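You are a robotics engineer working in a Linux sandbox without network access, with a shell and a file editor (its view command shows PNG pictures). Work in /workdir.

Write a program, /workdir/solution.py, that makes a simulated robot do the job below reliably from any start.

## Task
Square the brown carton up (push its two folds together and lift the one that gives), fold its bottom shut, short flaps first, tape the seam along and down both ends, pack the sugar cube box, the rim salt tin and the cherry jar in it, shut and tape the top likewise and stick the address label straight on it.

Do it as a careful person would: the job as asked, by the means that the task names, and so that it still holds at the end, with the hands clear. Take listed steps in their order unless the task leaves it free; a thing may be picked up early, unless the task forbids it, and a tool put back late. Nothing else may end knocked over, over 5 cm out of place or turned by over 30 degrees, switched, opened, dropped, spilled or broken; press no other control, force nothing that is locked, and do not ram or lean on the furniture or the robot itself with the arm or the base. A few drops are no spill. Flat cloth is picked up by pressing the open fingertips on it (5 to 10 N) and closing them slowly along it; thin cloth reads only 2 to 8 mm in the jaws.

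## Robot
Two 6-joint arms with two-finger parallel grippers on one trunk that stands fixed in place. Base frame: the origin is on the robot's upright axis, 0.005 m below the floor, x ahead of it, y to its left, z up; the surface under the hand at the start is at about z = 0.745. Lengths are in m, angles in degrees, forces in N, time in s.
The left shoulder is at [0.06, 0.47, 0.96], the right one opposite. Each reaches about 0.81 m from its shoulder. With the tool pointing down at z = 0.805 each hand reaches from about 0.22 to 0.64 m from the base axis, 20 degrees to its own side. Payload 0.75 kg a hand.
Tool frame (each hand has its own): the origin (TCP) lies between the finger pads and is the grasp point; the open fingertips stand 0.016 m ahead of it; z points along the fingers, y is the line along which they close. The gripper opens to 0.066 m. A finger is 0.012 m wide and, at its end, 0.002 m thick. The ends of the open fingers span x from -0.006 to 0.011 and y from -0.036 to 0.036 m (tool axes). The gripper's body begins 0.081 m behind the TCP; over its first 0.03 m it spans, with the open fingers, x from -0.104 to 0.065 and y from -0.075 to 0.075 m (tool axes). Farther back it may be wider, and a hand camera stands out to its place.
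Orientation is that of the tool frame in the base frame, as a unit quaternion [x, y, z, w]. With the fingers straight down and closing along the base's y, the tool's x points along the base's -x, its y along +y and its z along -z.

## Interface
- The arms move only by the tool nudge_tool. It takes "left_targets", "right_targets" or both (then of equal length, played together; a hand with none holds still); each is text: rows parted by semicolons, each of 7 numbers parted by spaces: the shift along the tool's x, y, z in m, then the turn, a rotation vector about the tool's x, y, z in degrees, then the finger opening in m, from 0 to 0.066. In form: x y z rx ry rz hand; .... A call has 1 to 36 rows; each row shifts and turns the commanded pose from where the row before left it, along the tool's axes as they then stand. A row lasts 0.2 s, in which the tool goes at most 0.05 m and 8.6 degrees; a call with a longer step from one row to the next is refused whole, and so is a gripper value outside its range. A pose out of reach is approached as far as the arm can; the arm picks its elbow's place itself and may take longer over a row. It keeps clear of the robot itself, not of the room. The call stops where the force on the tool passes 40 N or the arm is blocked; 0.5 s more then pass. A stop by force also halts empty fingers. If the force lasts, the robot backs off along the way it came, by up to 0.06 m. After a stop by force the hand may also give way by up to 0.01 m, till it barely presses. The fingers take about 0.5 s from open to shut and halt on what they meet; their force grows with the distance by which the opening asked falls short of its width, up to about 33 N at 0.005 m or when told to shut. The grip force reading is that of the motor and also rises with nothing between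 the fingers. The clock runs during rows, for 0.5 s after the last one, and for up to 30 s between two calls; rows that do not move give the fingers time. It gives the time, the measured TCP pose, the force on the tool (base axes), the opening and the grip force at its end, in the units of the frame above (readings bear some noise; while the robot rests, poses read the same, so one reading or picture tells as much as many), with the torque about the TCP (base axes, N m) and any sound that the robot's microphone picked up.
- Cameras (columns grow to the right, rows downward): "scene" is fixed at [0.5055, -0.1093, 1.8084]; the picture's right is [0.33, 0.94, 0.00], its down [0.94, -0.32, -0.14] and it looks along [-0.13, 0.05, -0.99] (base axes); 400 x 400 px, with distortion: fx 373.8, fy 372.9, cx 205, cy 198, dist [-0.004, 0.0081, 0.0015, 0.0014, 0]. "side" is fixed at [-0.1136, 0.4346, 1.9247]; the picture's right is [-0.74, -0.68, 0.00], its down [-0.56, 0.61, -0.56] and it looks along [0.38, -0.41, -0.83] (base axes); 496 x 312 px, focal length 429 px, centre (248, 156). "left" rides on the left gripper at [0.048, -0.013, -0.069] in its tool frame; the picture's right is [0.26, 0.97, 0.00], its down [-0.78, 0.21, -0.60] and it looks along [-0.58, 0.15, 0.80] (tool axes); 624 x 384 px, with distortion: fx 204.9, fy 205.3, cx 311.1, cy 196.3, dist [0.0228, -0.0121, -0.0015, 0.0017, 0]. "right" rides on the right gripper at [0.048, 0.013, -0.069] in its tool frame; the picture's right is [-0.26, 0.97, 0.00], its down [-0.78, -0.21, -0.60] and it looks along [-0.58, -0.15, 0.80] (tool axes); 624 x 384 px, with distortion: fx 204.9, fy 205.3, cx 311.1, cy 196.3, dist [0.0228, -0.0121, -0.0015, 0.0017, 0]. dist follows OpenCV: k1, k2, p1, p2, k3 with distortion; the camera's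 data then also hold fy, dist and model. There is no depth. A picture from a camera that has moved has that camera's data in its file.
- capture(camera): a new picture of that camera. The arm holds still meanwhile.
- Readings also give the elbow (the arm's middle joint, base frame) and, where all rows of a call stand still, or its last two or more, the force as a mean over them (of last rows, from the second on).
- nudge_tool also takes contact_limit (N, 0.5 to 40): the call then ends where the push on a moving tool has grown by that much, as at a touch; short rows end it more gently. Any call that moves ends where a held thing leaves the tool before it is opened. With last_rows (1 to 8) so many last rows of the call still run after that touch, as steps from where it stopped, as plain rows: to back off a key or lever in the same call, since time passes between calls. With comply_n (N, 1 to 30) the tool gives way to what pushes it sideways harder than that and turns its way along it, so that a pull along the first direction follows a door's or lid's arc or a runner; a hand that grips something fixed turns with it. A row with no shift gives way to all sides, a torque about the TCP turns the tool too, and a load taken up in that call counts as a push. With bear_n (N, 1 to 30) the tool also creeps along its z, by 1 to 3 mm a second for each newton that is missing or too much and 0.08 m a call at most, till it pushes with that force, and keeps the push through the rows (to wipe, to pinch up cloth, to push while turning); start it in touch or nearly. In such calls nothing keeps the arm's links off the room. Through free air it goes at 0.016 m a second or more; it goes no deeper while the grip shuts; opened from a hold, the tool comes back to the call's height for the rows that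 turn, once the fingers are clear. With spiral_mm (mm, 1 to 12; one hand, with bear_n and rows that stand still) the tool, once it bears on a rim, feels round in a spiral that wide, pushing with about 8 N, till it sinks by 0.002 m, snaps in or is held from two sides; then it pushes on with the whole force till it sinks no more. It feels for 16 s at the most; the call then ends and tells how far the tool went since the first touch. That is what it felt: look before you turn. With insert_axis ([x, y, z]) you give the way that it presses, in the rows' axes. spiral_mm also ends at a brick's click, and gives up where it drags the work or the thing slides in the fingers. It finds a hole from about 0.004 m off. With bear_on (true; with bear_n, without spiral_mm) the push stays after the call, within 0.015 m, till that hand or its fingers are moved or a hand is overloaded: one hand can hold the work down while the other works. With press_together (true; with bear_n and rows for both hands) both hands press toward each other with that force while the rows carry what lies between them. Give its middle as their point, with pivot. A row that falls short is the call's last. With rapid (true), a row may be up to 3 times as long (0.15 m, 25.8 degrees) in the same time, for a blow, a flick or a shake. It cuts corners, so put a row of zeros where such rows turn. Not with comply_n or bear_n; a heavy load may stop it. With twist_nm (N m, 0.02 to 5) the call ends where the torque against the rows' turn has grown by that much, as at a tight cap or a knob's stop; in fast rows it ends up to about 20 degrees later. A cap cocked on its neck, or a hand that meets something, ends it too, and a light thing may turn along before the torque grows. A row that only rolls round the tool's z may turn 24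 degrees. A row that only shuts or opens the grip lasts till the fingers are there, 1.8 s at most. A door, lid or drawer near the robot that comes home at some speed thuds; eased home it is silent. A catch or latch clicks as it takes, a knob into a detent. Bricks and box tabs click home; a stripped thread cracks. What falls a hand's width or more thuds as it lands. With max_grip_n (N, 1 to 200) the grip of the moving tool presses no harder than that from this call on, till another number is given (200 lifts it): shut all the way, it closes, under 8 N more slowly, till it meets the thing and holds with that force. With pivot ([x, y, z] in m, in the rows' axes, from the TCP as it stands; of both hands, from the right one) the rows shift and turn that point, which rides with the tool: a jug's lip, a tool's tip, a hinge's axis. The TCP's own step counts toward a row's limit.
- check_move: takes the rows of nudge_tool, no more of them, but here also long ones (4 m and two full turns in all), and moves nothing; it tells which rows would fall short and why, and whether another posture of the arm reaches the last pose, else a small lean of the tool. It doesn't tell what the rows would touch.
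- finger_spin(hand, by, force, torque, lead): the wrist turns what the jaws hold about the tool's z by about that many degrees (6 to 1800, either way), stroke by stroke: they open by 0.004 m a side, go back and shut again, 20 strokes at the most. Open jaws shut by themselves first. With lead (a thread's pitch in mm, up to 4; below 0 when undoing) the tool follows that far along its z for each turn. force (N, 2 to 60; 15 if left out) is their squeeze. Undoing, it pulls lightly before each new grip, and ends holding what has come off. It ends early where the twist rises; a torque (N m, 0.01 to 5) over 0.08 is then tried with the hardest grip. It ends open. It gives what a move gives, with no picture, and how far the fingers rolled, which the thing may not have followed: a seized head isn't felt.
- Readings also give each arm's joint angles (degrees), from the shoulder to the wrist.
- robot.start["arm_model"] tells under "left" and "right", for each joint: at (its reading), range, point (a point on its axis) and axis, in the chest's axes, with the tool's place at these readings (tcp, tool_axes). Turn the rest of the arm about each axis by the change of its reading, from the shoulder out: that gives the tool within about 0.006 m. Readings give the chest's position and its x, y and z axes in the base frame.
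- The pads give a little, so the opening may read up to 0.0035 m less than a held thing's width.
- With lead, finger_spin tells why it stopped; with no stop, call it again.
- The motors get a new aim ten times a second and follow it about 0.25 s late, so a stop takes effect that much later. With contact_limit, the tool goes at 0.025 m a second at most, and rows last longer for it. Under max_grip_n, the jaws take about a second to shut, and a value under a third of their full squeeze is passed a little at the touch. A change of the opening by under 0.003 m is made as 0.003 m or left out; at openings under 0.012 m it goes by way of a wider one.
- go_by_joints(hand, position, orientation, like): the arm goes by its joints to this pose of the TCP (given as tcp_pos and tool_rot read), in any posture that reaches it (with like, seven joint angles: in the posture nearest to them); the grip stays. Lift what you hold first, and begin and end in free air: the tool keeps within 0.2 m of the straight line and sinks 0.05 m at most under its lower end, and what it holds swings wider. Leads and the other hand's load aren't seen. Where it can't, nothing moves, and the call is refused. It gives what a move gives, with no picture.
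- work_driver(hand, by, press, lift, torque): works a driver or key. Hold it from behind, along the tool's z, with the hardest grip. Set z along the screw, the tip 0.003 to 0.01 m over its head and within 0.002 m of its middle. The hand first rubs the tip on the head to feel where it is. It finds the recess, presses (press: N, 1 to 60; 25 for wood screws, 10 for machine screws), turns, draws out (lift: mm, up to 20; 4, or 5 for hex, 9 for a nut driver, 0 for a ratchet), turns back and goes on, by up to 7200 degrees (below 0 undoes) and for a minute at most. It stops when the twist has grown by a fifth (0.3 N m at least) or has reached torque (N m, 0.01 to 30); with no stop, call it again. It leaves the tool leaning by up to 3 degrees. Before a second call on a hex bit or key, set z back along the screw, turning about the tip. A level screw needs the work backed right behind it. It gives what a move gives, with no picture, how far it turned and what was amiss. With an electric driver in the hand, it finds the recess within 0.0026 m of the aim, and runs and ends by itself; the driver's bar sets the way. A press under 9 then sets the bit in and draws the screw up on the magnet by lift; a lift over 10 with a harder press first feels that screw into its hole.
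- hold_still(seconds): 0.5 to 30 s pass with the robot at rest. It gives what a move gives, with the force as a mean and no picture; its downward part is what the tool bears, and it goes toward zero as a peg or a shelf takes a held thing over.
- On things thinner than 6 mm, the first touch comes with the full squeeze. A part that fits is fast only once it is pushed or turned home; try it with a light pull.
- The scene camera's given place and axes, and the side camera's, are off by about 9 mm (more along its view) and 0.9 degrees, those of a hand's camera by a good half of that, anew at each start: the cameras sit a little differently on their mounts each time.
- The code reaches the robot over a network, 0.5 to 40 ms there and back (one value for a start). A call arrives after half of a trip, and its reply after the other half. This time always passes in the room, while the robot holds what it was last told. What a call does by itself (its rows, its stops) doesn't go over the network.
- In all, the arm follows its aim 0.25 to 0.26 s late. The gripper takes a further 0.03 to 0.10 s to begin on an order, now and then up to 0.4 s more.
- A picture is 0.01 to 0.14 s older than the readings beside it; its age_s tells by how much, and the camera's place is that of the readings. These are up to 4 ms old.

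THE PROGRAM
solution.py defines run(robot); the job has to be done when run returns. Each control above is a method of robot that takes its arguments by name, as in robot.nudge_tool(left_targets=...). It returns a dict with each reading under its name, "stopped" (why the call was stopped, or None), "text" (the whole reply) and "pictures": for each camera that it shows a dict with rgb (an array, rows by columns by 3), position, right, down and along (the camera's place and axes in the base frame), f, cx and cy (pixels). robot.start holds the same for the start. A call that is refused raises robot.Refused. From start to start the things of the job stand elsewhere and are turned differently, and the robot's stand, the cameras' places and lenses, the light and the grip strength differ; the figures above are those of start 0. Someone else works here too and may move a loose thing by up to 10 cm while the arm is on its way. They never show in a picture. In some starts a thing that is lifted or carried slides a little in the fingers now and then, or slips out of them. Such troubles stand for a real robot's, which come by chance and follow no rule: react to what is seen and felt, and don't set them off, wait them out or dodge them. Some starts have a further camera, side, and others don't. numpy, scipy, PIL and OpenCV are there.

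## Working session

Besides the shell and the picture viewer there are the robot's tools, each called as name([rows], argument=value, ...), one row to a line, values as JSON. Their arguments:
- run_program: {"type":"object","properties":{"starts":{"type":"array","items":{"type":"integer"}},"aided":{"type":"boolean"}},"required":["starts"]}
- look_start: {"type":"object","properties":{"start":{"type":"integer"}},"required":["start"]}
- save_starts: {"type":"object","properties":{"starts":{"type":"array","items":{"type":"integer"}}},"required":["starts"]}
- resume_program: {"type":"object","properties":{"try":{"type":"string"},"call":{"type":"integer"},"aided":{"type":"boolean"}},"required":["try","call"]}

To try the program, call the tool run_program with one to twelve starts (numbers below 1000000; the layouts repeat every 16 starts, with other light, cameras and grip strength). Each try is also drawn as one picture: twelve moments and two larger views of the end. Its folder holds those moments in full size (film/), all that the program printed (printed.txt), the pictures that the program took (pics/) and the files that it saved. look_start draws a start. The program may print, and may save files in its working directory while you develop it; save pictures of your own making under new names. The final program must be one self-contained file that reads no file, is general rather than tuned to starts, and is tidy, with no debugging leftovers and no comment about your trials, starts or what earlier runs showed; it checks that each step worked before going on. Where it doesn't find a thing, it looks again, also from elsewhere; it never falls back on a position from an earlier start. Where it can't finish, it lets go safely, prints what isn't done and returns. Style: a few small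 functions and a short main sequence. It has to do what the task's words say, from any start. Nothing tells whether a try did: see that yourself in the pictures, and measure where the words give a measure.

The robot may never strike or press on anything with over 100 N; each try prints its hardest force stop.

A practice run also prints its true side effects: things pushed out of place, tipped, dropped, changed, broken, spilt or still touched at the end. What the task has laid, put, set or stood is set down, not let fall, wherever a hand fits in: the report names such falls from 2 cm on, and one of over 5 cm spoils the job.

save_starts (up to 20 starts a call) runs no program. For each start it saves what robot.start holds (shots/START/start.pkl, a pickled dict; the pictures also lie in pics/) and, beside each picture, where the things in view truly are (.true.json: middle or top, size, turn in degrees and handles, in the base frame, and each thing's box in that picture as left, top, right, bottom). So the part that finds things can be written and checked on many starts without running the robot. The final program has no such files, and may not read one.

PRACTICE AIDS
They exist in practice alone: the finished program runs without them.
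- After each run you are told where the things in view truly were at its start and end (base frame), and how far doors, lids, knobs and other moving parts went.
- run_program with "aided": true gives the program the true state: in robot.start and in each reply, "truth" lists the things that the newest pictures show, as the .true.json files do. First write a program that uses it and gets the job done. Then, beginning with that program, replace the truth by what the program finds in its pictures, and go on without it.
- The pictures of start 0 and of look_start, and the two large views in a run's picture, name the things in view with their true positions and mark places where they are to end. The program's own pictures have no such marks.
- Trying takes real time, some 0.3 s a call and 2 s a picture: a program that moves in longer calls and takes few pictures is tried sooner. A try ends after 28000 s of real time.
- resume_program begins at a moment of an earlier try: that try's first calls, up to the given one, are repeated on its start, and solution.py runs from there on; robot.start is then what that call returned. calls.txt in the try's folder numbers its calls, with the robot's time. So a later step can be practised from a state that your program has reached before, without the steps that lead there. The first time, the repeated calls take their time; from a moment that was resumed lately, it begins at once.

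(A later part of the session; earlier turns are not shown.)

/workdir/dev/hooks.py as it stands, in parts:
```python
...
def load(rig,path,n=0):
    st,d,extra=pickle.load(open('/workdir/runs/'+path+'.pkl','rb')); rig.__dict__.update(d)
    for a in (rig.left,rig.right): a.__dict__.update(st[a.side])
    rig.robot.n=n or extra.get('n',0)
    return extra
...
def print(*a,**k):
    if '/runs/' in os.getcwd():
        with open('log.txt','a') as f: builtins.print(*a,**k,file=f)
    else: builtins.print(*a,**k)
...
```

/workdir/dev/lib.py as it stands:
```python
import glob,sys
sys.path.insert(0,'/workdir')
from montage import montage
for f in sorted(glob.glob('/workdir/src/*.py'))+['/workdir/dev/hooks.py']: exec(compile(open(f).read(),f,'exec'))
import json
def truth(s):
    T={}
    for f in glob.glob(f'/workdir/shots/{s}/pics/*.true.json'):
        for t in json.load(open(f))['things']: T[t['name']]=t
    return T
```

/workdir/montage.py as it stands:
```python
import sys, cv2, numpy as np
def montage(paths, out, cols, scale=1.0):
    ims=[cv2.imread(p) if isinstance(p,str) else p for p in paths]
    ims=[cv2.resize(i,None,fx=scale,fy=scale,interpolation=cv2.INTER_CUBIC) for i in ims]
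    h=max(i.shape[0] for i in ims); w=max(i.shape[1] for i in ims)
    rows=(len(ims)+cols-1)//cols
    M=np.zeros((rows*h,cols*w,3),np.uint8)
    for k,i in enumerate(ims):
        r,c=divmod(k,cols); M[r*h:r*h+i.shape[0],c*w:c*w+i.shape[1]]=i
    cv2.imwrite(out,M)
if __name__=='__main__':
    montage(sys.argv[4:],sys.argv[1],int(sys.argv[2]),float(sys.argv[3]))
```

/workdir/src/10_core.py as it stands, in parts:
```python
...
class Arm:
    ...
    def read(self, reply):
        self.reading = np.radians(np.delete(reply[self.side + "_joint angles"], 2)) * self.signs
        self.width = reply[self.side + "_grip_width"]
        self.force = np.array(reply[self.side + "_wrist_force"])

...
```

View /workdir/runs/050_start4/film.png

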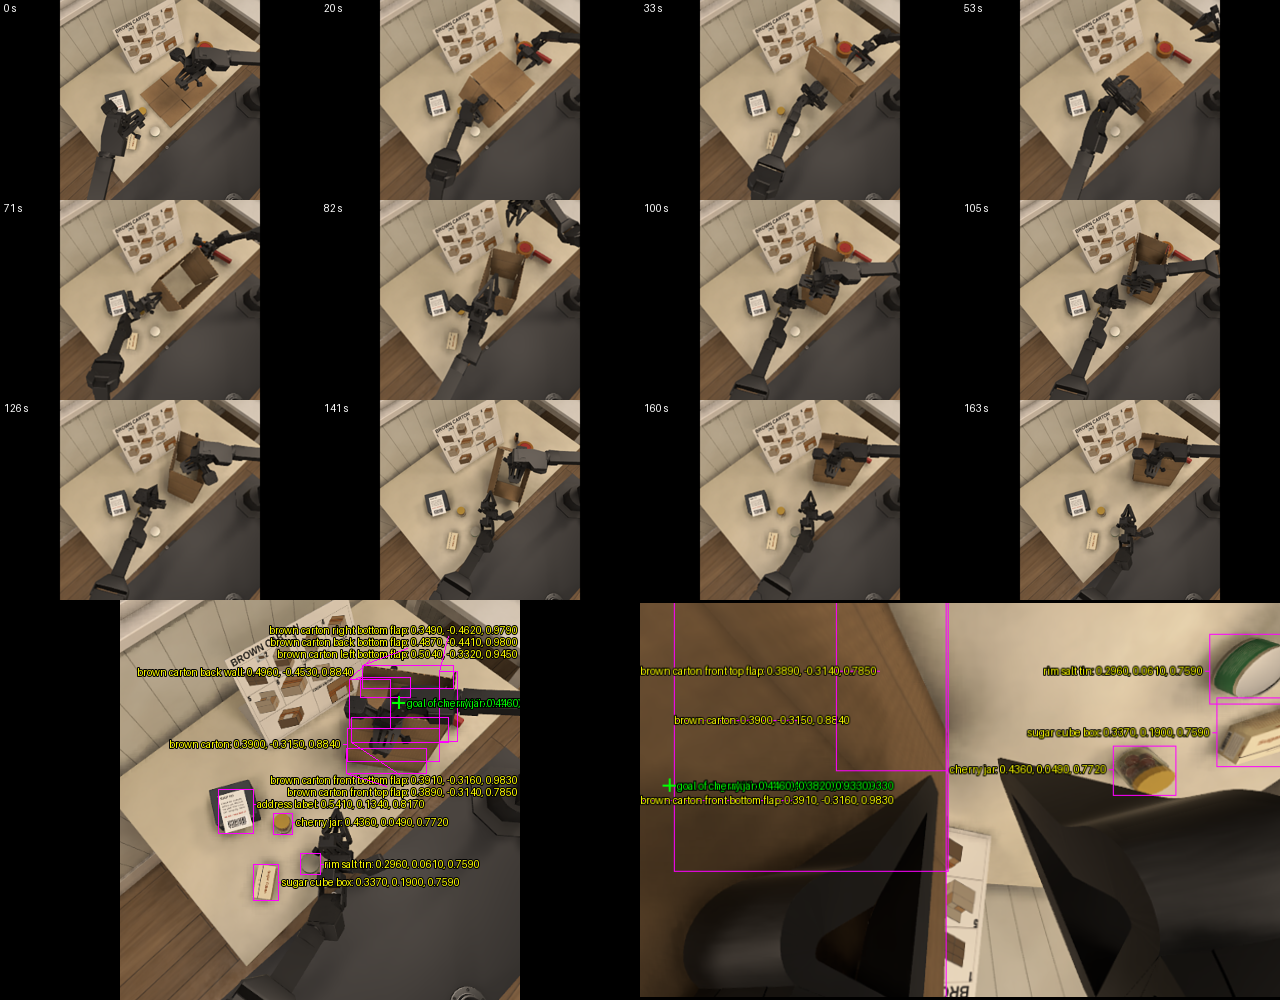

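```bash
cd /workdir && cat dev/e18.py dev/e19.py dev/e27.py; cat runs/028_start4/log.txt 2>/dev/null | cut -c1-170 | head -40
```

```text
def run(robot):
    rig=Rig(Spy(robot)); L,R=rig.left,rig.right
    K=rig.expect=load(rig,'034_start4/short')['K']
    def where(*arms):
        show(rig,*arms); return carton_true(rig)
    R.grip=.066; L.grip=.066
    rig.enter({L:[tool([.36,.0,1.17],-90,-20)],R:[tool([.36,-.2,1.1],0,90)]},1.1); ims=[]
    for yaw,P in ((0,turn(X,-90)),(90,turn(Z,90)@turn(X,-90))):
        rig.move({R:[tool([.36,-.2,1.1],yaw,90)]})
        if 'DRY' not in globals(): ims.append(rectify(look(rig,L),R.pose@P,(-.13,.1),(-.03,.2),.0004))
    if ims: cv2.imwrite('hand.png',np.hstack(ims))
    w=lambda z:K@shift(.016,-.062,.0515-.012+z)@turn(X,-8)@tips([0,0,0],0,70,90)
    p=lambda a,x=-.085:K@shift(x,.087,.056)@turn(X,a)@tips([0,0,.06],0,0)
    L.grip=.05
    rig.enter({L:[p(0,-.16),p(0),p(70)]}); rig.enter({R:[w(.11),w(0)]},1.1)
    for z in (.03,.015,0,-.008): rig.move({R:[w(z)]},step=.008); where(R)
    save(rig,'wedge',K=K)
    rig.move({L:[p(0)]},step=.01); rig.jaws({L:0}); where(L)
    for a in (20,45,70): rig.move({L:[p(a-10),p(a)]},step=.008,degrees=4); where(L)
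    rig.move({R:[w(.12)]},step=.01); where(R); save(rig,'one',K=K)
def run(robot):
    rig=Rig(Spy(robot)); L,R=rig.left,rig.right
    K0=rig.expect=load(rig,'035_start4/one',179)['K']
    def where(*arms):
        show(rig,*arms); return carton_true(rig)
    K=where(); R.grip=.03
    r=lambda a,**k:K@tips(flap_point(Y,a,np.interp(a,[40,70],[.07,.06]),np.interp(a,[70,80],[-.08,.03]),**k),90,np.interp(a,[0,60,80,90],[35,60,60,80]))
    rig.enter({R:[r(0,gap=.03),r(90)]},1.1)
    for aa in ((0,10,20,30),(40,50,60,70),(80,90)): rig.move({R:[r(a,gap=.002) for a in aa]},step=.01); where(R)
    rig.jaws({L:.02}); rig.move({L:[L.aim@shift(z=-.07)]}); K=where(L); L.grip=.066
    l=lambda a,**k:K@tips(flap_point(-Y,a,.064,-.035,**k),-50,40)@shift(0,-.034,0)
    rig.enter({L:[l(30,gap=.03),l(90)]},1.1)
    rig.move({L:[l(a,gap=.003) for a in range(30,91,10)]},step=.01); where(L)
    rig.move({L:[l(90,gap=-.005)]},step=.008); where(L)
    rig.rise(R); K=where(L); save(rig,'shut',K=K)
    G=place(.472,-.561,.742,12); T=G@tips([-.030,-.019,.012],0,53); R.grip=.04
    hold=inverse(G@NOSE)@T
    rig.enter({R:[shift(z=.08)@T,T]}); rig.move({R:[T]}); rig.jaws({R:0}); R.load=(.26,apply(inverse(hold),[-.12,.05,0]))
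    rig.move({R:[shift(z=.06)@T]},step=.008); show(rig,R); gun_in_hand(rig,hold)
    rig.move({R:[shift(z=.30)@T]}); save(rig,'gun',K=K,hold=hold)
def run(robot):
    rig=Rig(Spy(robot)); L,R=rig.left,rig.right
    x=load(rig,'037_start4/shut'); K=rig.expect=x['K']
    G=place(.472,-.561,.742,12); T=G@tips([-.032,-.019,.022],0,56,180); R.grip=.04
    hold=inverse(G@NOSE)@T
    rig.enter({R:[shift(z=.08)@T,T]}); rig.move({R:[T]}); show(rig,R); rig.jaws({R:0}); R.load=(.42,apply(inverse(hold),[-.13,.05,0]))
    rig.move({R:[shift(z=.09)@T]},step=.008); show(rig,R); hold=true_hold(rig,hold)
    rig.move({R:[shift(z=.30)@T]}); t=Taper(rig,K,hold); go,g=t.go,t.g
    q=R.entry([g(.16,.10,88),g(.14,.01,95),g(.137,.07,90),g(0,.07,80),g(-.137,.07,50),g(-.137,0,20)])
    rig.swing({R:q},4); go((.16,.005,102),step=.015); save(rig,'ready',K=K,hold=hold)
    go((W,.005,102)); t.bear(16)
    go((W,.005,102,-4.5)); go((W,.048,102,-4.5)); go((W,H,100,-3)); go((.095,H,84,0,-7)); go((.06,H,80,0,-7))
    L.push=0*Z; side=K@tips([-.02,.056,.058],-50,40); L.grip=.01
    rig.move({L:[shift(z=.025)@L.aim,shift(z=.02)@side,side]},step=.01); t.bear(22)
    go((-.02,H,80,0,-7)); go((-.10,H,80,0,-7)); save(rig,'edge',K=K,hold=hold);  go((-.122,H,80,0,-7)); go((-.122,H,78)); go((-.13,H,45),(-.14,.064,25),(-.14,.054,20))
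    go((-W,.054,20,4)); go((-W,.054,20,5.5)); go((-W,.025,20,5.5)); go((-W,0,20,5.5)); go((-W,0,20));go((-W-.04,0,60));go((-W-.08,0,70)); go((-W-.08,.1,70))
REFUSED go_by_joints it found no way there; nothing moved
#6  l at [ 0.369 -0.099  0.858] err [4.3 3.2 2.2] dq [ 0.5 -0.3  0.3 -0.  -0.2  0.3] F [-10.  24.  10.] w 0.0603
#6  r at [ 0.367 -0.377  0.854] err [ 1.2 -4.6  1.1] dq [-0.9 -0.3  0.1 -0.1 -0.1 -0.1] F [  9. -16. -12.] w 0.0599
   K [ 0.368 -0.235  0.831] yaw -90.4 tilt 90.0 th 86.5 res 0.6 BB=0 FB=0 LB=0 RB=0 BT=0 FT=0 LT=0 RT=0
#8  l at [ 0.373 -0.097  0.957] err [ 4.9  3.2 -7.7] dq [ 0.6  0.7  0.   0.2 -0.2  0.8] F [-9. 16.  1.] w 0.0599
#8  r at [ 0.373 -0.375  0.962] err [ 3.3 -4.8 -0.6] dq [-0.8  0.3 -0.3  0.2 -0.   0. ] F [-10.  -6.   4.] w 0.0599
   K [ 0.371 -0.233  0.934] yaw -90.3 tilt 84.2 th 85.0 res 0.5 BB=0 FB=0 LB=0 RB=0 BT=0 LT=0 RT=0
#10  l at [ 0.402 -0.059  0.927] err [ 4.1  3.6 -2.1] dq [ 0.5  0.1  0.1  0.1 -0.1  0.2] F [13. -5. -9.] w 0.0599
#10  r at [ 0.422 -0.337  0.928] err [ 2.5 -4.5 -0.9] dq [-0.7  0.   0.   0.1 -0.3  0.2] F [-12.  -3.   4.] w 0.0599
   K [ 0.388 -0.196  0.922] yaw -87.7 tilt 11.7 th 86.3 res 0.6 BB=0 FB=0 LB=0 RB=0 BT=0 LT=0 RT=0
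#12  l at [ 0.327 -0.076  0.887] err [-0.8 -1.2  1.5] dq [-0.  -0.1 -0.1  0.2  0.2 -0.4] F [-6. 15.  9.] w 0.0596
#12  r at [ 0.484 -0.304  0.886] err [ 3.6 -5.9  1.3] dq [-0.7  0.1 -0.7 -0.1  0.2  0.6] F [-16.  -6.   7.] w 0.0603
   K [ 0.39  -0.2    0.886] yaw -57.2 tilt 1.7 th 91.4 res 0.6 BB=0 LB=0 RB=0 BT=0 FT=2 LT=0 RT=0
#14  l at [ 0.322 -0.066  0.883] err [-0.   0.7 -1.6] dq [ 0.1  0.1  0.1  0.2 -0.1 -0.2] F [  6. -13. -11.] w 0.0599
#14  r at [ 0.487 -0.306  0.886] err [0.1 0.3 0.9] dq [ 0.  -0.2  0.  -0.2 -0.1  0. ] F [-21.   0.   6.] w 0.0599
   K [ 0.391 -0.197  0.884] yaw -57.2 tilt 0.0 th 91.0 res 0.6 BB=0 FB=0 LB=0 RB=0 BT=0 LT=0 RT=0
#16  l at [ 0.301 -0.038  0.884] err [-1.2 -0.1 -1. ] dq [-0.2  0.1  0.1 -0.3 -0.1  0.4] F [  6. -10. -10.] w 0.0599
#16  r at [ 0.507 -0.334  0.886] err [0.  0.7 1. ] dq [ 0.1 -0.2  0.2  0.1 -0.1 -0.2] F [-24.   3.   7.] w 0.0599
   K [ 0.391 -0.197  0.884] yaw -57.2 tilt 0.0 th 91.0 res 0.6 BB=0 FB=0 LB=0 RB=0 BT=0 LT=0 RT=0
[[-65.415  38.886 115.774  -2.671 -64.684 -88.857]
 [ -2.879  65.928  52.539  69.656 122.667 -34.487]]
SAVED up at call 18
#23  l at [ 0.293 -0.025  1.307] err [-2.7 -0.5  0.3] dq [-0.2 -0.   0.1  0.2 -0.2  0.1] F [-6. 14. -2.] w 0.0599
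#23  r at [ 0.318 -0.243  0.995] err [ 0.3  1.2 -4.1] dq [ 0.3  0.6  0.1 -0.2 -0.3  0.5] F [1. 1. 5.] w 0.0026
   K [ 0.393 -0.198  0.884] yaw -57.1 tilt 0.0 th 89.7 res 0.7 BB=0 FB=0 LB=0 RB=0 FT=1 LT=0 RT=0
#25  l at [ 0.293 -0.025  1.307] err [-2.7 -0.5  0.3] dq [-0.2 -0.   0.1  0.2 -0.2  0.1] F [-6. 13. -3.] w 0.0599
#25  r at [ 0.369 -0.286  0.998] err [ 1.6 -0.9 -1.2] dq [-0.1  0.4 -0.3 -0.3  0.2  0.3] F [-13.  -7.  -6.] w 0.0026
   K [ 0.402 -0.207  0.885] yaw -12.3 tilt 0.7 th 80.0 res 0.6 BB=0 FB=0 LB=0 RB=0 FT=0 LT=0 RT=0
#28  l at [ 0.293 -0.025  1.307] err [-2.7 -0.5  0.3] dq [-0.2 -0.   0.1  0.2 -0.2  0.1] F [-6. 14. -2.] w 0.0599
#28  r at [ 0.368 -0.286  1.086] err [ 1.3 -0.7  2.2] dq [-0.1  0.1 -0.6 -0.2  0.4 -0.3] F [-11.  -8.  -9.] w 0.0396
   K [ 0.402 -0.209  0.884] yaw -12.2 tilt 0.1 th 79.9 res 0.6 BB=0 FB=0 LB=0 RB=0 FT=1 LT=0 RT=0
SAVED placed at call 29
```

```bash
cd /workdir && cat dev/top.py dev/an4.py dev/an5.py dev/vis0.py
```

```text
exec(open('/workdir/dev/lib.py').read())
sys.path.insert(0,'/workdir')
from montage import montage
ims=[]
for s in range(16):
    st=pickle.load(open('/workdir/shots/%d/start.pkl'%s,'rb')); T=truth(s); z=T['brown carton']['foot_top_z'][0] if 'brown carton' in T else .74
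    vs=[View(st['pictures'][c]) for c in ('scene','side') if c in st['pictures']]
    v=min(vs,key=lambda v:v.pose[2,2])
    res=.0035; xs=np.arange(.95,0,-res); ys=np.arange(.5,-.85,-res); G=np.stack(np.meshgrid(xs,ys,indexing='ij'),-1)
    uv=v.project(np.dstack([G,0*G[...,0]+z])).astype(np.float32); im=cv2.remap(v.rgb[...,::-1].copy(),uv[...,0],uv[...,1],cv2.INTER_CUBIC)
    P=lambda x,y:(int((.5-y)/res),int((.95-x)/res))
    for x in np.arange(0,1,.1):
        for y in np.arange(-.8,.5,.1): cv2.circle(im,P(x,y),2 if abs(y)<.01 or abs(x-.4)<.01 else 0,(255,0,0),-1)
    for n in ('sugar cube box','rim salt tin','cherry jar','label feeder'):
        if n in T: cv2.circle(im,P(*T[n]['centre'][:2]),int(T[n]['size'][0]/2/res),(0,0,255))
    cv2.putText(im,'%d z%.3f'%(s,z),(2,14),0,.5,(0,255,255)); ims.append(im)
montage(ims,'/workdir/tmp/m.png',4)
import sys,json,glob; sys.path.insert(0,'dev')
from kin import *
exec(open('dev/vis0.py').read())
def truth(s):
    T={}
    for f in glob.glob(f'/workdir/shots/{s}/pics/*.true.json'):
        for t in json.load(open(f))['things']: T[t['name']]=t
    return T
def score(rgb):
    im=cv2.GaussianBlur(rgb.astype(np.float32),(0,0),.8)+1
    w=np.log(im[...,0]/im[...,2]); V=im[...,1]
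    tab=V>.85*np.percentile(V,95); w0=np.median(w[tab&(im[...,0]<250)]) if (tab&(im[...,0]<250)).sum()>500 else np.median(w[tab])
    dark=cv2.dilate((V<.36*np.median(V[tab])).astype(np.uint8),np.ones((5,5)))>0
    dark=cv2.dilate(cv2.morphologyEx((V<.36*np.median(V[tab])).astype(np.uint8),cv2.MORPH_OPEN,np.ones((9,9))),np.ones((7,7)))>0
    S=(w-w0)/.38; S[dark]=np.nan
    return S
# edges: list of (a,b,outward)
def edges(campos):
    E=[]
    def add(a,b,n,zlo,zhi):
        a,b,n=np.array(a),np.array(b),np.array(n)
        z=zlo if (campos[:2]-a)@n>0 else zhi
        for t in np.linspace(.06,.94,int(np.linalg.norm(a-b)/.008)): E.append((np.r_[a+t*(b-a),z],np.r_[n,0],np.r_[unit(b-a),0]))
    add([-.12,-.138],[-.12,.138],[-1,0],0,.007)
    add([.29,-.138],[.29,.138],[1,0],.006,.013)
    for s in (1,-1):
        add([-.12,s*.142],[.045,s*.142],[0,s],0,.0035)
        add([.125,s*.142],[.29,s*.142],[0,s],.009,.013)
    return [np.array(x) for x in zip(*E)]
def fit(c,o,R,draw=None):
    S=score(c.rgb); P,N,Tn=edges((c.p-o)@R); P=o+P@R.T; N=N@R.T; Tn=Tn@R.T; x=np.zeros(6)
    pose=lambda x:(c.p+x[:3],Rot.from_rotvec(x[3:]).as_matrix()@c.R)
    for w in (30,20,10,5,4):
        uv=c.proj(P,*pose(x)); t=c.proj(P+Tn*.001,*pose(x))-uv; n=np.c_[t[:,1],-t[:,0]]; n/=np.linalg.norm(n,axis=1)[:,None]; n*=np.sign(np.sum(n*(c.proj(P+N*.001,*pose(x))-uv),1))[:,None]
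        k=np.arange(-w-3,w+3.1,.5); pr=np.clip(sample(S,uv[:,None]+n[:,None]*k[None,:,None]),-.1,1.1)
        ker=np.r_[np.ones(6),0,-np.ones(6)]/6; g=np.array([np.correlate(p,ker,'valid') for p in pr]); g=np.nan_to_num(g)
        i=g.argmax(1); ok=g.max(1)>.5; tgt=uv+n*k[6:-6][i][:,None]
        f=lambda x:np.r_[np.sum((c.proj(P[ok],*pose(x))-tgt[ok])*n[ok],1),x[:3]/.02*w/8,x[3:]/.08*w/8]
        r=least_squares(f,x,loss='cauchy',f_scale=max(.7,w/6)); x=r.x
    cov=np.linalg.inv(r.jac.T@r.jac)
    if draw is not None:
        im=c.rgb[...,::-1].copy()
        for u in c.proj(P): cv2.circle(im,tuple(np.clip(u,-9,999).round().astype(int)),1,(255,0,0),-1)
        for u in c.proj(P[ok],*pose(x)): cv2.circle(im,tuple(u.round().astype(int)),1,(0,0,255),-1)
        draw.append(im)
    return x,np.sqrt(np.diag(cov)),ok.sum(),np.median(np.abs(r.fun)),(P[ok],tgt[ok],n[ok])
if __name__=='__main__':
  out={}
  for s in (0,4,13):
    st,log,pics=pickle.load(open(f'runs/005_start{s}/cal.pkl','rb')); o,R=flat_outline(truth(s)); ims=[]; out[s]=[]
    for it in pics:
        h=it[0]
        if h=='scene': continue
        c=Cam(it[2]); x,sd,n,res,m=fit(c,o,R,ims); q=q_of(h,it[1][h+'_joint angles']); p,Rt=fk(h,q)
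        dp=x[:3]+np.cross(x[3:],p-c.p); c.rgb=None
        if res<.6 and n>40: out[s].append((h,it[1],c,m,it[3],x,sd))
        if sd[3:].max()<.006 and res<.6: print(s,h,np.degrees(q).round(0),'tcp mm',(dp*1e3).round(0),'base deg',np.degrees(x[3:]).round(1),'tool deg',np.degrees(Rt.T@x[3:]).round(1),n,'%.2f'%res)
  pickle.dump(out,open('tmp/calm.pkl','wb'))
  sys.path.insert(0,'.'); from montage import montage; montage(ims[2::6][:9],'tmp/m.png',3,.75)
import sys,json,glob; sys.path.insert(0,'dev')
from kin import *
exec(open('dev/vis0.py').read())
D=pickle.load(open('tmp/calm.pkl','rb'))
def grav(h,q):
    p,R,P,A=chain(h,q); e,w=P[2],P[3]
    M=[(.79,P[0]+.75*(e-P[0]),2),(.32,e+.35*(w-e),3),(.41,e+.83*(w-e),4),(.12,w+.045*R[:,2],5),(.55,w+.095*R[:,2]-.012*R[:,0],6)]
    return np.array([sum(m*9.81*np.cross(c-P[j],-Z)@A[j] for m,c,n in M if j<n) for j in range(6)])
for s in D:
  for H in ('right','left'):
    L=[]
    for h,o,c,m,cmd,x,sd in D[s]:
        if h!=H: continue
        q=q_of(h,o[h+'_joint angles']); p,R=fk(h,q); qc=ik(h,*cmd,q)
        L.append((q,R.T@(c.p-p),R.T@c.R,c,m,grav(h,q),np.zeros(6) if qc is None else np.clip(qc-q+np.radians([0,1.2,.3,0,0,0]),-.005,.005)/.005))
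    def res(x,split=False):
        out=[]
        for q,t,Rc,c,(P,tg,n),g,d in L:
            p,R=fk(H,q+x[:6]+x[12:18]*g+x[18:24]*np.tanh(g/.02)+x[24:30]*d)
            out.append(np.sum((c.proj(P,p+x[30:33]+R@(t+x[6:9]),R@Rot.from_rotvec(x[9:12]).as_matrix()@Rc)-tg)*n,1))
        return out if split else np.hstack(out)
    for name,on in (('off',[1,1,0,0,0,0]),('flex',[1,1,1,0,0,0]),('back',[1,1,1,1,0,0]),('dir',[1,1,1,1,1,0]),('base',[1,1,1,1,1,1])):
        sd=np.r_[[.03]*6,[.004]*3,[.008]*3,np.array([0,.005,.005,.03,.03,.1])*on[2],np.array([0,0,0,1,1,1])*.01*on[3],[.01*on[4]]*6,[.01*on[5]]*3]; m=sd>0
        def f(y):
            x=np.zeros(33); x[m]=y*sd[m]; return np.r_[res(x),y]
        r=least_squares(f,np.zeros(m.sum()),loss='soft_l1',max_nfev=15); r=least_squares(f,r.x,loss='cauchy',max_nfev=10); x=np.zeros(33); x[m]=r.x*sd[m]
        d=lambda a:np.degrees(a).round(2)
        print(s,H,name,'med %.2f p80 %.2f'%tuple(np.percentile(np.abs(r.fun),[50,80])),'off',d(x[:6]),*(['cam',(x[6:9]*1e3).round(1),d(x[9:12]),'flex',d(x[13:18]),'back',d(x[21:24]),'dir',d(x[24:30]),(x[30:]*1e3).round(1)] if name in('back','dir') else []))
from scipy.ndimage import map_coordinates
from scipy.optimize import least_squares
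class Cam:
    def __init__(s,d):
        s.rgb=d['rgb']; s.p=np.array(d['position'],float)
        s.R=Rot.from_matrix(np.column_stack([d['right'],d['down'],d['along']])).as_matrix()
        s.f=np.array([d['f'],d.get('fy',d['f'])]); s.c=np.array([d['cx'],d['cy']],float); s.k=np.array(d.get('dist',np.zeros(5)),float)
    def proj(s,P,p=None,R=None):
        c=(np.asarray(P)-(s.p if p is None else p))@(s.R if R is None else R); z=np.maximum(c[...,2],1e-3)
        x,y=c[...,0]/z,c[...,1]/z; r=np.minimum(x*x+y*y,4); k=s.k; g=1+k[0]*r+k[1]*r*r+k[4]*r**3
        return np.stack([x*g+2*k[2]*x*y+k[3]*(r+2*x*x),y*g+k[2]*(r+2*y*y)+2*k[3]*x*y],-1)*s.f+s.c-.5
def sample(im,uv): return map_coordinates(im,[uv[...,1],uv[...,0]],order=1,mode='constant',cval=np.nan)
def flat_outline(T):
    c=np.array(T['brown carton']['centre']); 
    ax=[np.array(t['axis']) for n,t in T.items() if 'axis' in t]
    # yaw from part centres
    loc={'back wall':(.17,0),'left wall':(-.035,0),'back top flap':(.17,.0987),'back bottom flap':(.17,-.0987),'front top flap':(0,.0987),'front bottom flap':(0,-.0987),'left top flap':(-.035,.0945),'left bottom flap':(-.035,-.0945)}
    a=np.array([0j]+[complex(*v) for n,v in loc.items() if 'brown carton '+n in T]); b=np.array([complex(*c[:2])]+[complex(*T['brown carton '+n]['centre'][:2]) for n in loc if 'brown carton '+n in T])
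    r=np.sum((b-b.mean())*np.conj(a-a.mean())); r/=abs(r); o=b.mean()-r*a.mean()
    return np.array([o.real,o.imag,c[2]-.0016]),Rz(np.angle(r))
```

```bash
cd /workdir; cat dev/e17.py; for r in 034 035; do cat runs/${r}_start4/log.txt | cut -c1-150 | sed 's/dq \[[^]]*\]//; s/res 0..//; s/ [BFLR]T=-*[01]//g' | head -34; done
```

```text
def run(robot):
    rig=Rig(Spy(robot)); L,R=rig.left,rig.right
    K=load(rig,'033_start4/short')['K']
    def where():
        show(rig,L,R); return carton_true(rig)
    S=np.linspace(0,1,10)[1:]
    g=lambda K,z:K@tool([0,-.087,z],0,90)
    K5=rig.expect=place(.375,-.185,K[2,3],-25); R.grip=.05
    rig.enter({R:[g(K,.17),g(K5,.115)]},1.1); rig.move({R:[g(K,.115)]}); rig.jaws({R:0,L:.066})
    rig.move({R:[g(between(K,K5,s),.115) for s in S]},step=.008)
    rig.jaws({R:.04}); rig.move({R:[g(K5,.2)]}); K=where(); save(rig,'short',K=K)
    L.grip=0; R.grip=.05
    l=lambda a,**k:K@tips(flap_point(-Y,a,.07,0,**k),-58,np.interp(a,[0,60],[10,40]))
    r=lambda a,**k:K@tips(flap_point(Y,a,.07,.0,**k),90,np.interp(a,[0,60],[30,45]))
    rig.enter({L:[l(0,gap=.04),l(90)],R:[r(0,gap=.03),r(90)]})
    for a in (0,8,16,24,36,50,70,90):
        rig.move({L:[l(a)],R:[r(a)]},step=.008); where()
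    save(rig,'shut',K=K)
#8  l at [0.3  0.1  1.15] err [0.2 0.3 0.4]  F [ 1.  1. -2.] w 0.0659
#8  r at [ 0.337 -0.262  1.087] err [-1.6  1.4  3. ]  F [-8. -6. -9.] w 0.0396
   K [ 0.374 -0.187  0.884] yaw -25.4 tilt 0.1 th 87.5  BB=0 FB=0 LB=70 RB=69
SAVED short at call 10
#15  l at [ 0.411 -0.091  1.008] err [-1.2 -3.8 -7.1]  F [-10.  12.   2.] w 0.0000
#15  r at [ 0.33  -0.282  1.017] err [ 1.6  0.4 -2.9]  F [-10.  -5.  -3.] w 0.0496
   K [ 0.374 -0.187  0.884] yaw -25.5 tilt 0.0 th 87.5  BB=0 FB=0 LB=70 RB=69
#18  l at [ 0.411 -0.097  1.007] err [ 3.6 -0.2 -9.5]  F [-10.  17.   1.] w 0.0000
#18  r at [ 0.334 -0.274  1.017] err [ 1.4 -0.7 -3.1]  F [-10.  -7.  -2.] w 0.0496
   K [ 0.379 -0.186  0.884] yaw -25.4 tilt 0.0 th 89.1  BB=4 FB=4 LB=70 RB=69
#21  l at [ 0.42  -0.099  1.009] err [16.6  7.  -6.8]  F [-8. 23.  2.] w 0.0000
#21  r at [ 0.34  -0.268  1.015] err [ 2.7 -4.4 -4.8]  F [-14. -14.  -3.] w 0.0496
   K [ 0.388 -0.186  0.884] yaw -26.0 tilt 0.0 th 89.9  BB=6 FB=6 LB=70 RB=69
#24  l at [ 0.432 -0.099  1.011] err [32.2 16.2 -3.9]  F [-4. 28.  2.] w 0.0000
#24  r at [ 0.346 -0.263  1.012] err [ 4.6 -7.9 -6. ]  F [-18. -23.  -2.] w 0.0496
   K [ 0.399 -0.184  0.884] yaw -26.6 tilt 0.0 th 89.9  BB=6 FB=6 LB=70 RB=69
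#27  l at [ 0.452 -0.096  1.012] err [58.1 32.5  2.6]  F [ 0. 36.  3.] w 0.0000
#27  r at [ 0.351 -0.252  1.006] err [ 4.  -9.7 -5.9]  F [-18. -26.  -2.] w 0.0496
   K [ 0.416 -0.179  0.884] yaw -28.9 tilt 0.0 th 89.9  BB=6 FB=6 LB=70 RB=69
  #30 nudge_tool stopped in row 4 (left hand): the arm was blocked; the commanded pose is now the measured one 
#32  l at [ 0.475 -0.092  1.015] err [2.1 1.6 0.3]  F [-9. 12. -6.] w 0.0000
#32  r at [ 0.357 -0.241  0.997] err [-0.6 -0.2 -0.2]  F [-5. -1. -2.] w 0.0496
   K [ 0.433 -0.17   0.884] yaw -35.3 tilt 0.0 th 89.7  BB=4 FB=4 LB=70 RB=69
  #35 nudge_tool stopped in row 14 (left hand): the force on the tool passed its limit at 40 N (the readings are from after the stop); the commanded p
#37  l at [ 0.489 -0.088  1.015] err [1.6 1.5 0.1]  F [-10.  14.  -7.] w 0.0000
#37  r at [ 0.36  -0.23   0.978] err [-0.3  0.1 -0.1]  F [-3. -0. -1.] w 0.0496
   K [ 0.445 -0.162  0.884] yaw -37.6 tilt 0.2 th 89.6  BB=5 FB=3 LB=70 RB=69
  #40 nudge_tool stopped in row 15 (left hand): the force on the tool passed its limit at 40 N (the readings are from after the stop); the commanded p
#42  l at [ 0.496 -0.087  1.015] err [0.7 0.6 0.7]  F [ 8. -8.  2.] w 0.0000
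#42  r at [ 0.36  -0.225  0.954] err [0. 0. 0.]  F [-0.  2. -0.] w 0.0496
   K [ 0.452 -0.162  0.884] yaw -37.6 tilt 0.2 th 89.4  BB=5 FB=1 LB=70 RB=69
SAVED shut at call 44
REFUSED go_by_joints it found no way there; nothing moved
#16  r at [ 0.356 -0.247  0.968] err [ 0.   0.4 -1. ]  F [1. 2. 8.] w 0.0655
   K [ 0.373 -0.187  0.884] yaw -25.2 tilt 0.0 th 87.5  BB=0 FB=0 LB=70 RB=71
#19  r at [ 0.357 -0.247  0.954] err [0.7 0.3 0.6]  F [2. 2. 9.] w 0.0651
   K [ 0.371 -0.186  0.884] yaw -25.2 tilt 0.0 th 87.7  BB=0 FB=-1 LB=78 RB=81
#22  r at [ 0.358 -0.247  0.943] err [1.3 0.4 4.6]  F [ 4.  4. 18.] w 0.0651
   K [ 0.369 -0.185  0.884] yaw -25.3 tilt 0.0 th 87.8  BB=0 FB=-1 LB=86 RB=90
#25  r at [ 0.357 -0.248  0.931] err [ 0.5 -0.1  0.3]  F [3. 3. 9.] w 0.0655
   K [ 0.368 -0.186  0.884] yaw -25.3 tilt 0.0 th 87.9  BB=0 FB=-3 LB=94 RB=100
SAVED wedge at call 27
#29  l at [ 0.32  -0.069  0.997] err [-0.3 -4.1 -5.9]  F [-3. 14.  4.] w 0.0026
   K [ 0.368 -0.186  0.884] yaw -25.3 tilt 0.0 th 87.9  BB=0 FB=-3 LB=94 RB=100
#32  l at [ 0.312 -0.086  0.996] err [ 1.4 -1.4 -3. ]  F [-1. 18.  4.] w 0.0030
   K [ 0.368 -0.187  0.885] yaw -25.2 tilt 0.5 th 87.7  BB=15 FB=-1 LB=94 RB=101
#35  l at [ 0.303 -0.105  0.984] err [ 2.  -0.5 -0.3]  F [ 0. 17.  6.] w 0.0033
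   K [ 0.367 -0.189  0.884] yaw -25.2 tilt 0.3 th 87.7  BB=39 FB=-1 LB=94 RB=101 FT=2
#38  l at [ 0.296 -0.12   0.961] err [ 0.9 -1.8  0. ]  F [ 1. 10.  6.] w 0.0030
   K [ 0.367 -0.189  0.884] yaw -25.0 tilt 0.0 th 87.8  BB=66 FB=-1 LB=94 RB=101 FT=2
#41  r at [ 0.356 -0.247  1.06 ] err [-0.5  1.1  1.9]  F [ 1. -1. -9.] w 0.0655
   K [ 0.366 -0.189  0.884] yaw -25.2 tilt 0.1 th 88.0  BB=66 FB=-1 LB=87 RB=89 FT=3
SAVED one at call 43
```

```bash
cd /workdir && python3 dev/top.py
```

```text
(no output)
```

View /workdir/tmp/m.png

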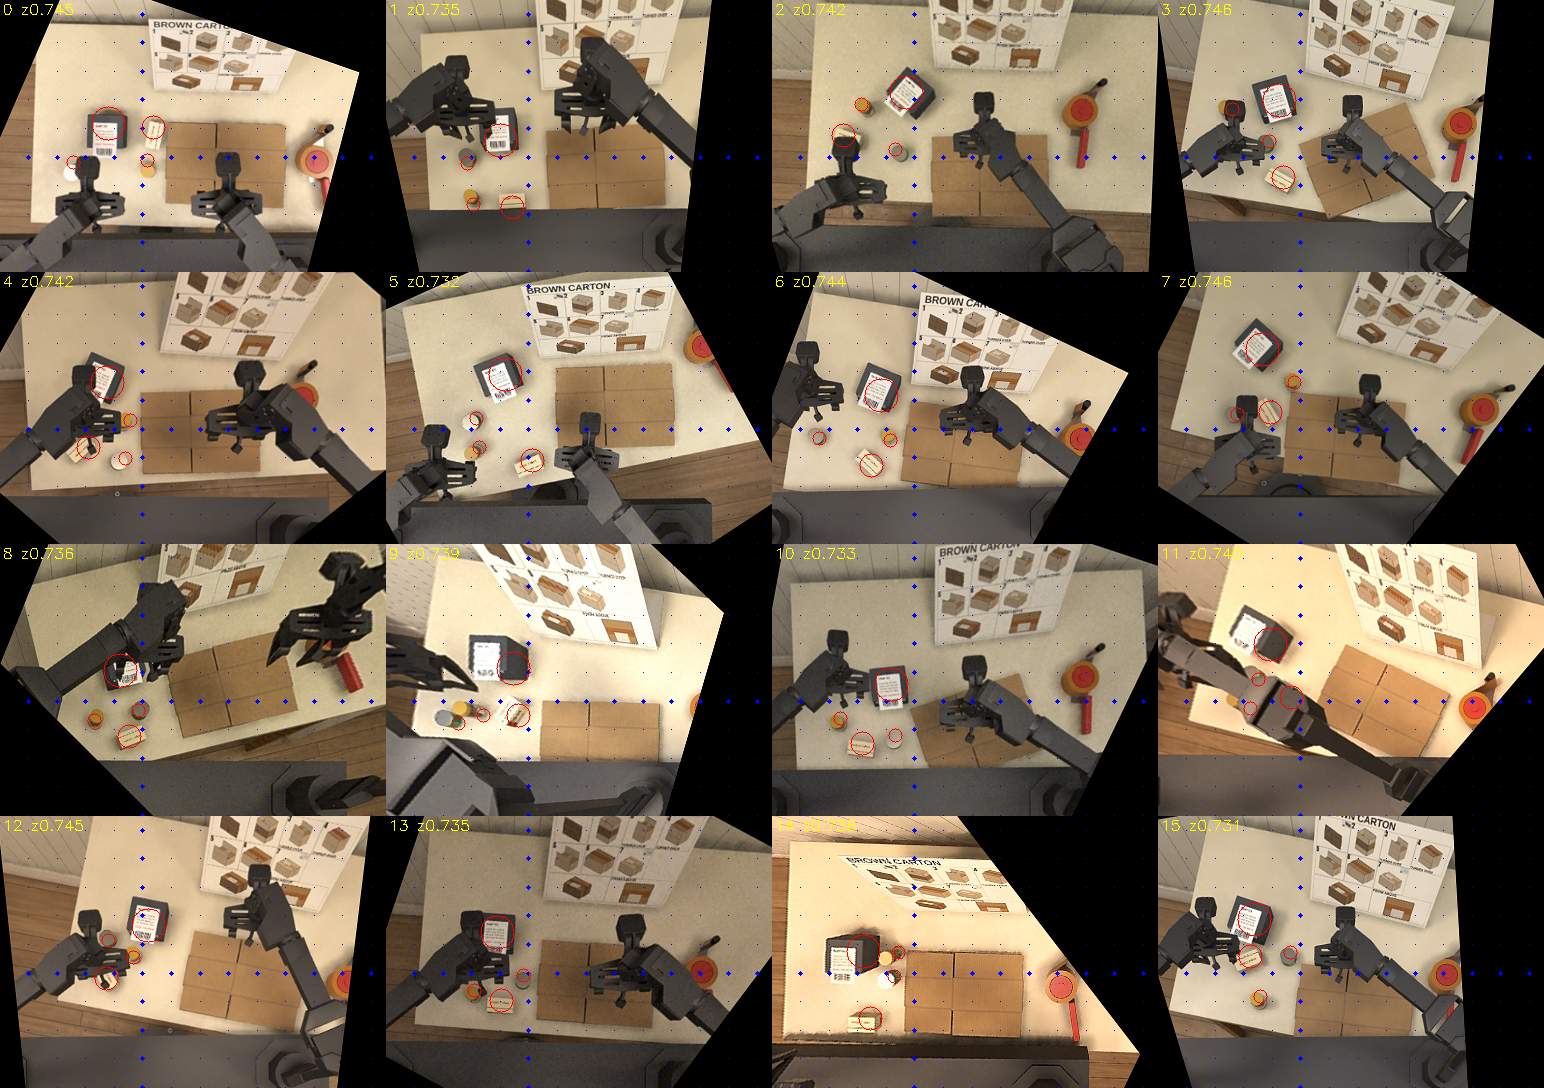

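```bash
cd /workdir && cat dev/e16.py; for r in 033; do cat runs/${r}_start4/log.txt | cut -c1-150 | sed 's/dq \[[^]]*\]//; s/res 0..//; s/ [BFLR]T=-*[01]//g' | head -24; done; python3 - <<'E'
import pickle
L=pickle.load(open('/workdir/dev/lay.pkl','rb')); print(type(L), L[0] if isinstance(L,(list,dict)) else L)
E
```

```text
def run(robot):
    rig=Rig(Spy(robot)); L,R=rig.left,rig.right
    K=rig.expect=load(rig,'032_start4/short')['K']
    def where():
        show(rig,R); return carton_true(rig)
    c=lambda w,z:K@tips([.126-w/2,.03,.0515+z],90,72)
    R.grip=.066; rig.enter({R:[c(.072,.1),c(.07,-.04)]},1.1)
    rig.move({R:[c(.072,-.04)]},step=.008); where()
    for w in (.04,.025,.012):
        R.grip=w; rig.move({R:[c(w,-.04)]*3},step=.008); where()
    R.grip=.066; rig.move({R:[c(.07,-.04)]*2+[c(.07,.12)]},step=.01); K=where()
    R.grip=.0
    r=lambda a,**k:K@tips(flap_point(X,a,**k),0,min(a+10,90))
    rig.enter({R:[r(31,gap=.03),r(90)]})
    for aa in ((31,45),(60,),(75,90,110,130)):
        rig.move({R:[r(a,gap=.002) for a in aa]},step=.008); where()
    rig.move({R:[shift(z=.16)@R.aim]}); K=where(); save(rig,'short',K=K)
#4  r at [ 0.563 -0.229  0.95 ] err [13.9 -0.  38.1]  F [20.  6. 33.] w 0.0659
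   K [ 0.468 -0.218  0.891] yaw -22.5 tilt 4.1 th 87.7  BB=0 FB=0 LB=31 RB=100 BT=6 FT=-4
#7  r at [ 0.573 -0.232  0.952] err [ 8.9  2.7 40.4]  F [-18.  -5.  17.] w 0.0407
   K [ 0.467 -0.217  0.89 ] yaw -22.4 tilt 3.4 th 87.7  BB=0 FB=0 LB=31 RB=100 BT=6 FT=-4
#10  r at [ 0.579 -0.235  0.952] err [ 8.2  2.8 40.1]  F [-18.  -8.  17.] w 0.0259
   K [ 0.466 -0.217  0.89 ] yaw -22.5 tilt 3.3 th 87.7  BB=0 FB=0 LB=31 RB=101 BT=6 FT=-4
#13  r at [ 0.585 -0.237  0.952] err [ 7.9  2.9 40.7]  F [-19.  -8.  17.] w 0.0144
   K [ 0.467 -0.217  0.891] yaw -22.4 tilt 3.6 th 87.7  BB=0 FB=0 LB=31 RB=103 BT=6 FT=-4
#16  r at [ 0.549 -0.229  1.074] err [-0.9 -0.3  2.6]  F [-25. -11. -13.] w 0.0659
   K [ 0.456 -0.222  0.884] yaw -20.1 tilt 0.0 th 87.7  BB=0 FB=0 LB=31 RB=69
#22  r at [ 0.38  -0.192  1.002] err [-0.3  2.3  1.1]  F [ -9. -11.  -1.] w 0.0000
   K [ 0.462 -0.223  0.884] yaw -20.5 tilt 0.0 th 87.5  BB=0 FB=0 LB=42 RB=69
#25  r at [ 0.393 -0.197  0.99 ] err [-1.4  2.3  2. ]  F [-11.  -8.  -0.] w 0.0000
   K [ 0.462 -0.223  0.884] yaw -20.4 tilt 0.0 th 87.5  BB=0 FB=0 LB=56 RB=69
#28  r at [ 0.395 -0.199  0.91 ] err [0.1 0.6 2.1]  F [4. 2. 9.] w 0.0000
   K [ 0.461 -0.224  0.884] yaw -20.3 tilt 0.0 th 87.7  BB=0 FB=0 LB=135 RB=69
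#31  r at [ 0.394 -0.199  1.068] err [-1.   1.5  0.1]  F [-13. -13.  -9.] w 0.0000
   K [ 0.445 -0.216  0.884] yaw -21.1 tilt 0.0 th 87.7  BB=0 FB=0 LB=70 RB=69
SAVED short at call 33
<class 'dict'> {'brown carton': {'name': 'brown carton', 'centre': [0.407, -0.194, 0.746], 'size': [0.24, 0.111, 0.004], 'yaw': -92.0, 'tilt': 0, 'foot_top_z': [0.745, 0.748], 'box': [47, 17, 196, 140]}, 'sugar cube box': {'name': 'sugar cube box', 'centre': [0.505, -0.037, 0.762], 'size': [0.09, 0.05, 0.034], 'yaw': -11.0, 'tilt': 0, 'foot_top_z': [0.745, 0.779], 'box': [206, 136, 239, 195]}, 'brown carton inside': {'name': 'brown carton inside', 'top': [0.357, -0.192, 0.833], 'size': [0.228, 0.158], 'yaw': -92.0}, 'rim salt tin': {'name': 'rim salt tin', 'centre': [0.382, 0.242, 0.762], 'size': [0.054, 0.054, 0.034], 'yaw': -99.0, 'tilt': 0, 'foot_top_z': [0.745, 0.779], 'box': [369, 119, 408, 157]}, 'cherry jar': {'name': 'cherry jar', 'centre': [0.388, -0.016, 0.775], 'size': [0.05, 0.048, 0.06], 'yaw': -57.0, 'tilt': 0, 'foot_top_z': [0.745, 0.805], 'box': [205, 82, 250, 125]}, 'address label': {'name': 'address label', 'centre': [0.491, 0.12, 0.82], 'size': [0.076, 0.114, 0.0], 'yaw': -92.0, 'tilt': 0, 'foot_top_z': [0.819, 0.821], 'box': [274, 159, 337, 225]}, 'label feeder': {'name': 'label feeder', 'centre': [0.517, 0.12, 0.782], 'size': [0.12, 0.118, 0.075], 'yaw': -92.0, 'tilt': 0, 'foot_top_z': [0.745, 0.82], 'box': [261, 156, 341, 235]}, 'brown carton left bottom flap': {'name': 'brown carton left bottom flap', 'centre': [0.314, -0.155, 0.753], 'handles': [[0.278, -0.181, 0.754]], 'moves': 'turns', 'axis': [-0.04, -1.0, 0.03], 'pivot': [0.357, -0.157, 0.753], 'now': 0.0, 'shut_open': [90.0, 0.0], 'box': [36, -33, 192, 70]}, 'brown carton left wall': {'name': 'brown carton left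 wall', 'centre': [0.408, -0.159, 0.753], 'moves': 'turns', 'axis': [-1.0, 0.04, 0.0], 'pivot': [0.405, -0.244, 0.755], 'now': 2.0, 'shut_open': [90.0, 0.0], 'box': [47, 21, 195, 138]}, 'brown carton front bottom flap': {'name': 'brown carton front bottom flap', 'centre': [0.308, -0.19, 0.746], 'handles': [[0.275, -0.15, 0.746]], 'moves': 'turns', 'axis': [0.04, 1.0, 0.0], 'pivot': [0.351, -0.192, 0.746], 'now': 0.0, 'shut_open': [90.0, 0.0], 'box': [34, -33, 194, 67]}, 'brown carton back bottom flap': {'name': 'brown carton back bottom flap', 'centre': [0.301, -0.36, 0.756], 'handles': [[0.264, -0.397, 0.756]], 'moves': 'turns', 'axis': [-0.04, -1.0, 0.0], 'pivot': [0.344, -0.362, 0.756], 'now': 0.0, 'shut_open': [90.0, 0.0], 'box': [-18, -23, 55, 36]}, 'brown carton back wall': {'name': 'brown carton back wall', 'centre': [0.4, -0.364, 0.756], 'moves': 'turns', 'axis': [-1.0, 0.04, 0.0], 'pivot': [0.394, -0.484, 0.754], 'now': 178.0, 'shut_open': [90.0, 0.0], 'box': [-32, -11, 80, 117]}, 'brown carton left top flap': {'name': 'brown carton left top flap', 'centre': [0.503, -0.163, 0.753], 'handles': [[0.538, -0.165, 0.753]], 'moves': 'turns', 'axis': [0.04, 1.0, -0.03], 'pivot': [0.46, -0.161, 0.753], 'now': 0.0, 'shut_open': [90.0, 0.0], 'box': [75, 108, 193, 153]}, 'brown carton front top flap': {'name': 'brown carton front top flap', 'centre': [0.506, -0.199, 0.746], 'handles': [[0.54, -0.2, 0.746]], 'moves': 'turns', 'axis': [-0.04, -1.0, 0.0], 'pivot': [0.463, -0.197, 0.746], 'now': 0.0, 'shut_open': [90.0, 0.0], 'box': [73, 111, 194, 153]}, 'brown carton back top flap': {'name': 'brown carton back top flap', 'centre': [0.498, -0.368, 0.756], 'handles': [[0.533, -0.37, 0.756]], 'moves': 'turns', 'axis': [0.04, 1.0, 0.0], 'pivot': [0.455, -0.366, 0.756], 'now': 0.0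, 'shut_open': [90.0, 0.0], 'box': [-35, 76, 87, 157]}}
```

save_starts(starts=[20,21])

```text
shots/20: start.pkl, pics/000_scene.true.json, pics/000_right.true.json, pics/000_left.true.json, pics/000_side.true.json
shots/21: start.pkl, pics/000_scene.true.json, pics/000_right.true.json, pics/000_left.true.json, pics/000_side.true.json
```

```bash
cd /workdir && python3 - <<'E'
exec(open('dev/lib.py').read())
for s in (4,20,5,21):
    T=truth(s); print(s,[(n.split()[-1],T[n]['centre'],T[n]['yaw']) for n in ('brown carton','sugar cube box','rim salt tin','cherry jar','label feeder') if n in T])
L=pickle.load(open('dev/lay.pkl','rb'))
for s in range(16):
    T=L[s]; print(s,' '.join('%s(%.2f %.2f %d)'%(n.split()[-1][:3],*T[n]['centre'][:2],T[n]['yaw']) for n in ('brown carton','sugar cube box','rim salt tin','cherry jar','label feeder','red tape gun') if n in T))
E
```

```text
4 [('carton', [0.401, -0.137, 0.744], -88.0), ('box', [0.337, 0.19, 0.759], 132.0), ('tin', [0.296, 0.061, 0.759], 123.0), ('jar', [0.429, 0.044, 0.772], 159.0), ('feeder', [0.565, 0.123, 0.78], -113.0)]
20 [('carton', [0.401, -0.137, 0.749], -88.0), ('box', [0.337, 0.19, 0.764], 133.0), ('tin', [0.296, 0.061, 0.764], 123.0), ('jar', [0.429, 0.044, 0.777], 159.0), ('feeder', [0.565, 0.124, 0.784], -113.0)]
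5 [('carton', [0.485, -0.222, 0.734], -89.0), ('box', [0.289, -0.013, 0.749], -69.0), ('tin', [0.437, 0.182, 0.749], 88.0), ('jar', [0.337, 0.171, 0.762], -63.0), ('feeder', [0.59, 0.082, 0.77], -69.0)]
21 [('carton', [0.485, -0.222, 0.74], -89.0), ('box', [0.289, -0.013, 0.755], -69.0), ('tin', [0.437, 0.182, 0.755], 88.0), ('jar', [0.337, 0.171, 0.768], -63.0), ('feeder', [0.59, 0.082, 0.776], -69.0)]
0 car(0.41 -0.19 -92) box(0.51 -0.04 -11) tin(0.38 0.24 -99) jar(0.39 -0.02 -57) fee(0.52 0.12 -92)
1 car(0.34 -0.18 -87) box(0.22 0.06 -87) tin(0.38 0.21 -84) jar(0.23 0.20 18) fee(0.46 0.10 -87)
2 car(0.35 -0.16 -89) box(0.47 0.25 -107) tin(0.43 0.07 107) jar(0.58 0.19 15) fee(0.63 0.03 -130) gun(0.54 -0.56 -7)
3 car(0.37 -0.16 -68) box(0.33 0.06 62) tin(0.46 0.11 39) jar(0.57 0.24 96) fee(0.60 0.08 -73)
4 car(0.40 -0.14 -88) box(0.34 0.19 132) tin(0.30 0.06 123) jar(0.43 0.04 159) fee(0.56 0.12 -113)
5 car(0.48 -0.22 -89) box(0.29 -0.01 -69) tin(0.44 0.18 88) jar(0.34 0.17 -63) fee(0.59 0.08 -69)
6 car(0.33 -0.09 -99) box(0.27 0.15 -134) tin(0.37 0.34 2) jar(0.36 0.09 25) fee(0.52 0.12 -114)
7 car(0.38 -0.08 -95) box(0.46 0.11 32) tin(0.45 0.22 19) jar(0.56 0.02 -137) fee(0.68 0.14 -132)
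8 car(0.44 -0.22 -76) box(0.28 0.05 111) tin(0.37 0.02 179) jar(0.33 0.17 -142) fee(0.51 0.08 -76)
9 car(0.25 -0.17 -92) box(0.35 0.04 -36) tin(0.32 0.25 69) jar(0.35 0.16 45) fee(0.52 0.06 -91)
10 car(0.29 -0.14 -73) box(0.25 0.18 -98) tin(0.28 0.07 -123) jar(0.34 0.26 -133) fee(0.46 0.08 -85)
11 car(0.42 -0.20 -116) box(0.41 0.03 36) tin(0.48 0.15 161) jar(0.37 0.18 -94) fee(0.60 0.11 -118)
12 car(0.38 -0.26 -102) box(0.38 0.13 -148) tin(0.51 0.12 7) jar(0.45 0.03 77) fee(0.57 -0.02 -102)
13 car(0.39 -0.15 -94) box(0.30 0.10 -94) tin(0.39 0.02 4) jar(0.34 0.19 -159) fee(0.54 0.11 -94)
14 car(0.34 -0.09 -91) box(0.24 0.15 -91) tin(0.39 0.07 -108) jar(0.47 0.06 162) fee(0.48 0.18 -91)
15 car(0.30 -0.11 -97) box(0.46 0.18 112) tin(0.47 0.04 -62) jar(0.32 0.14 146) fee(0.59 0.16 -109)
```

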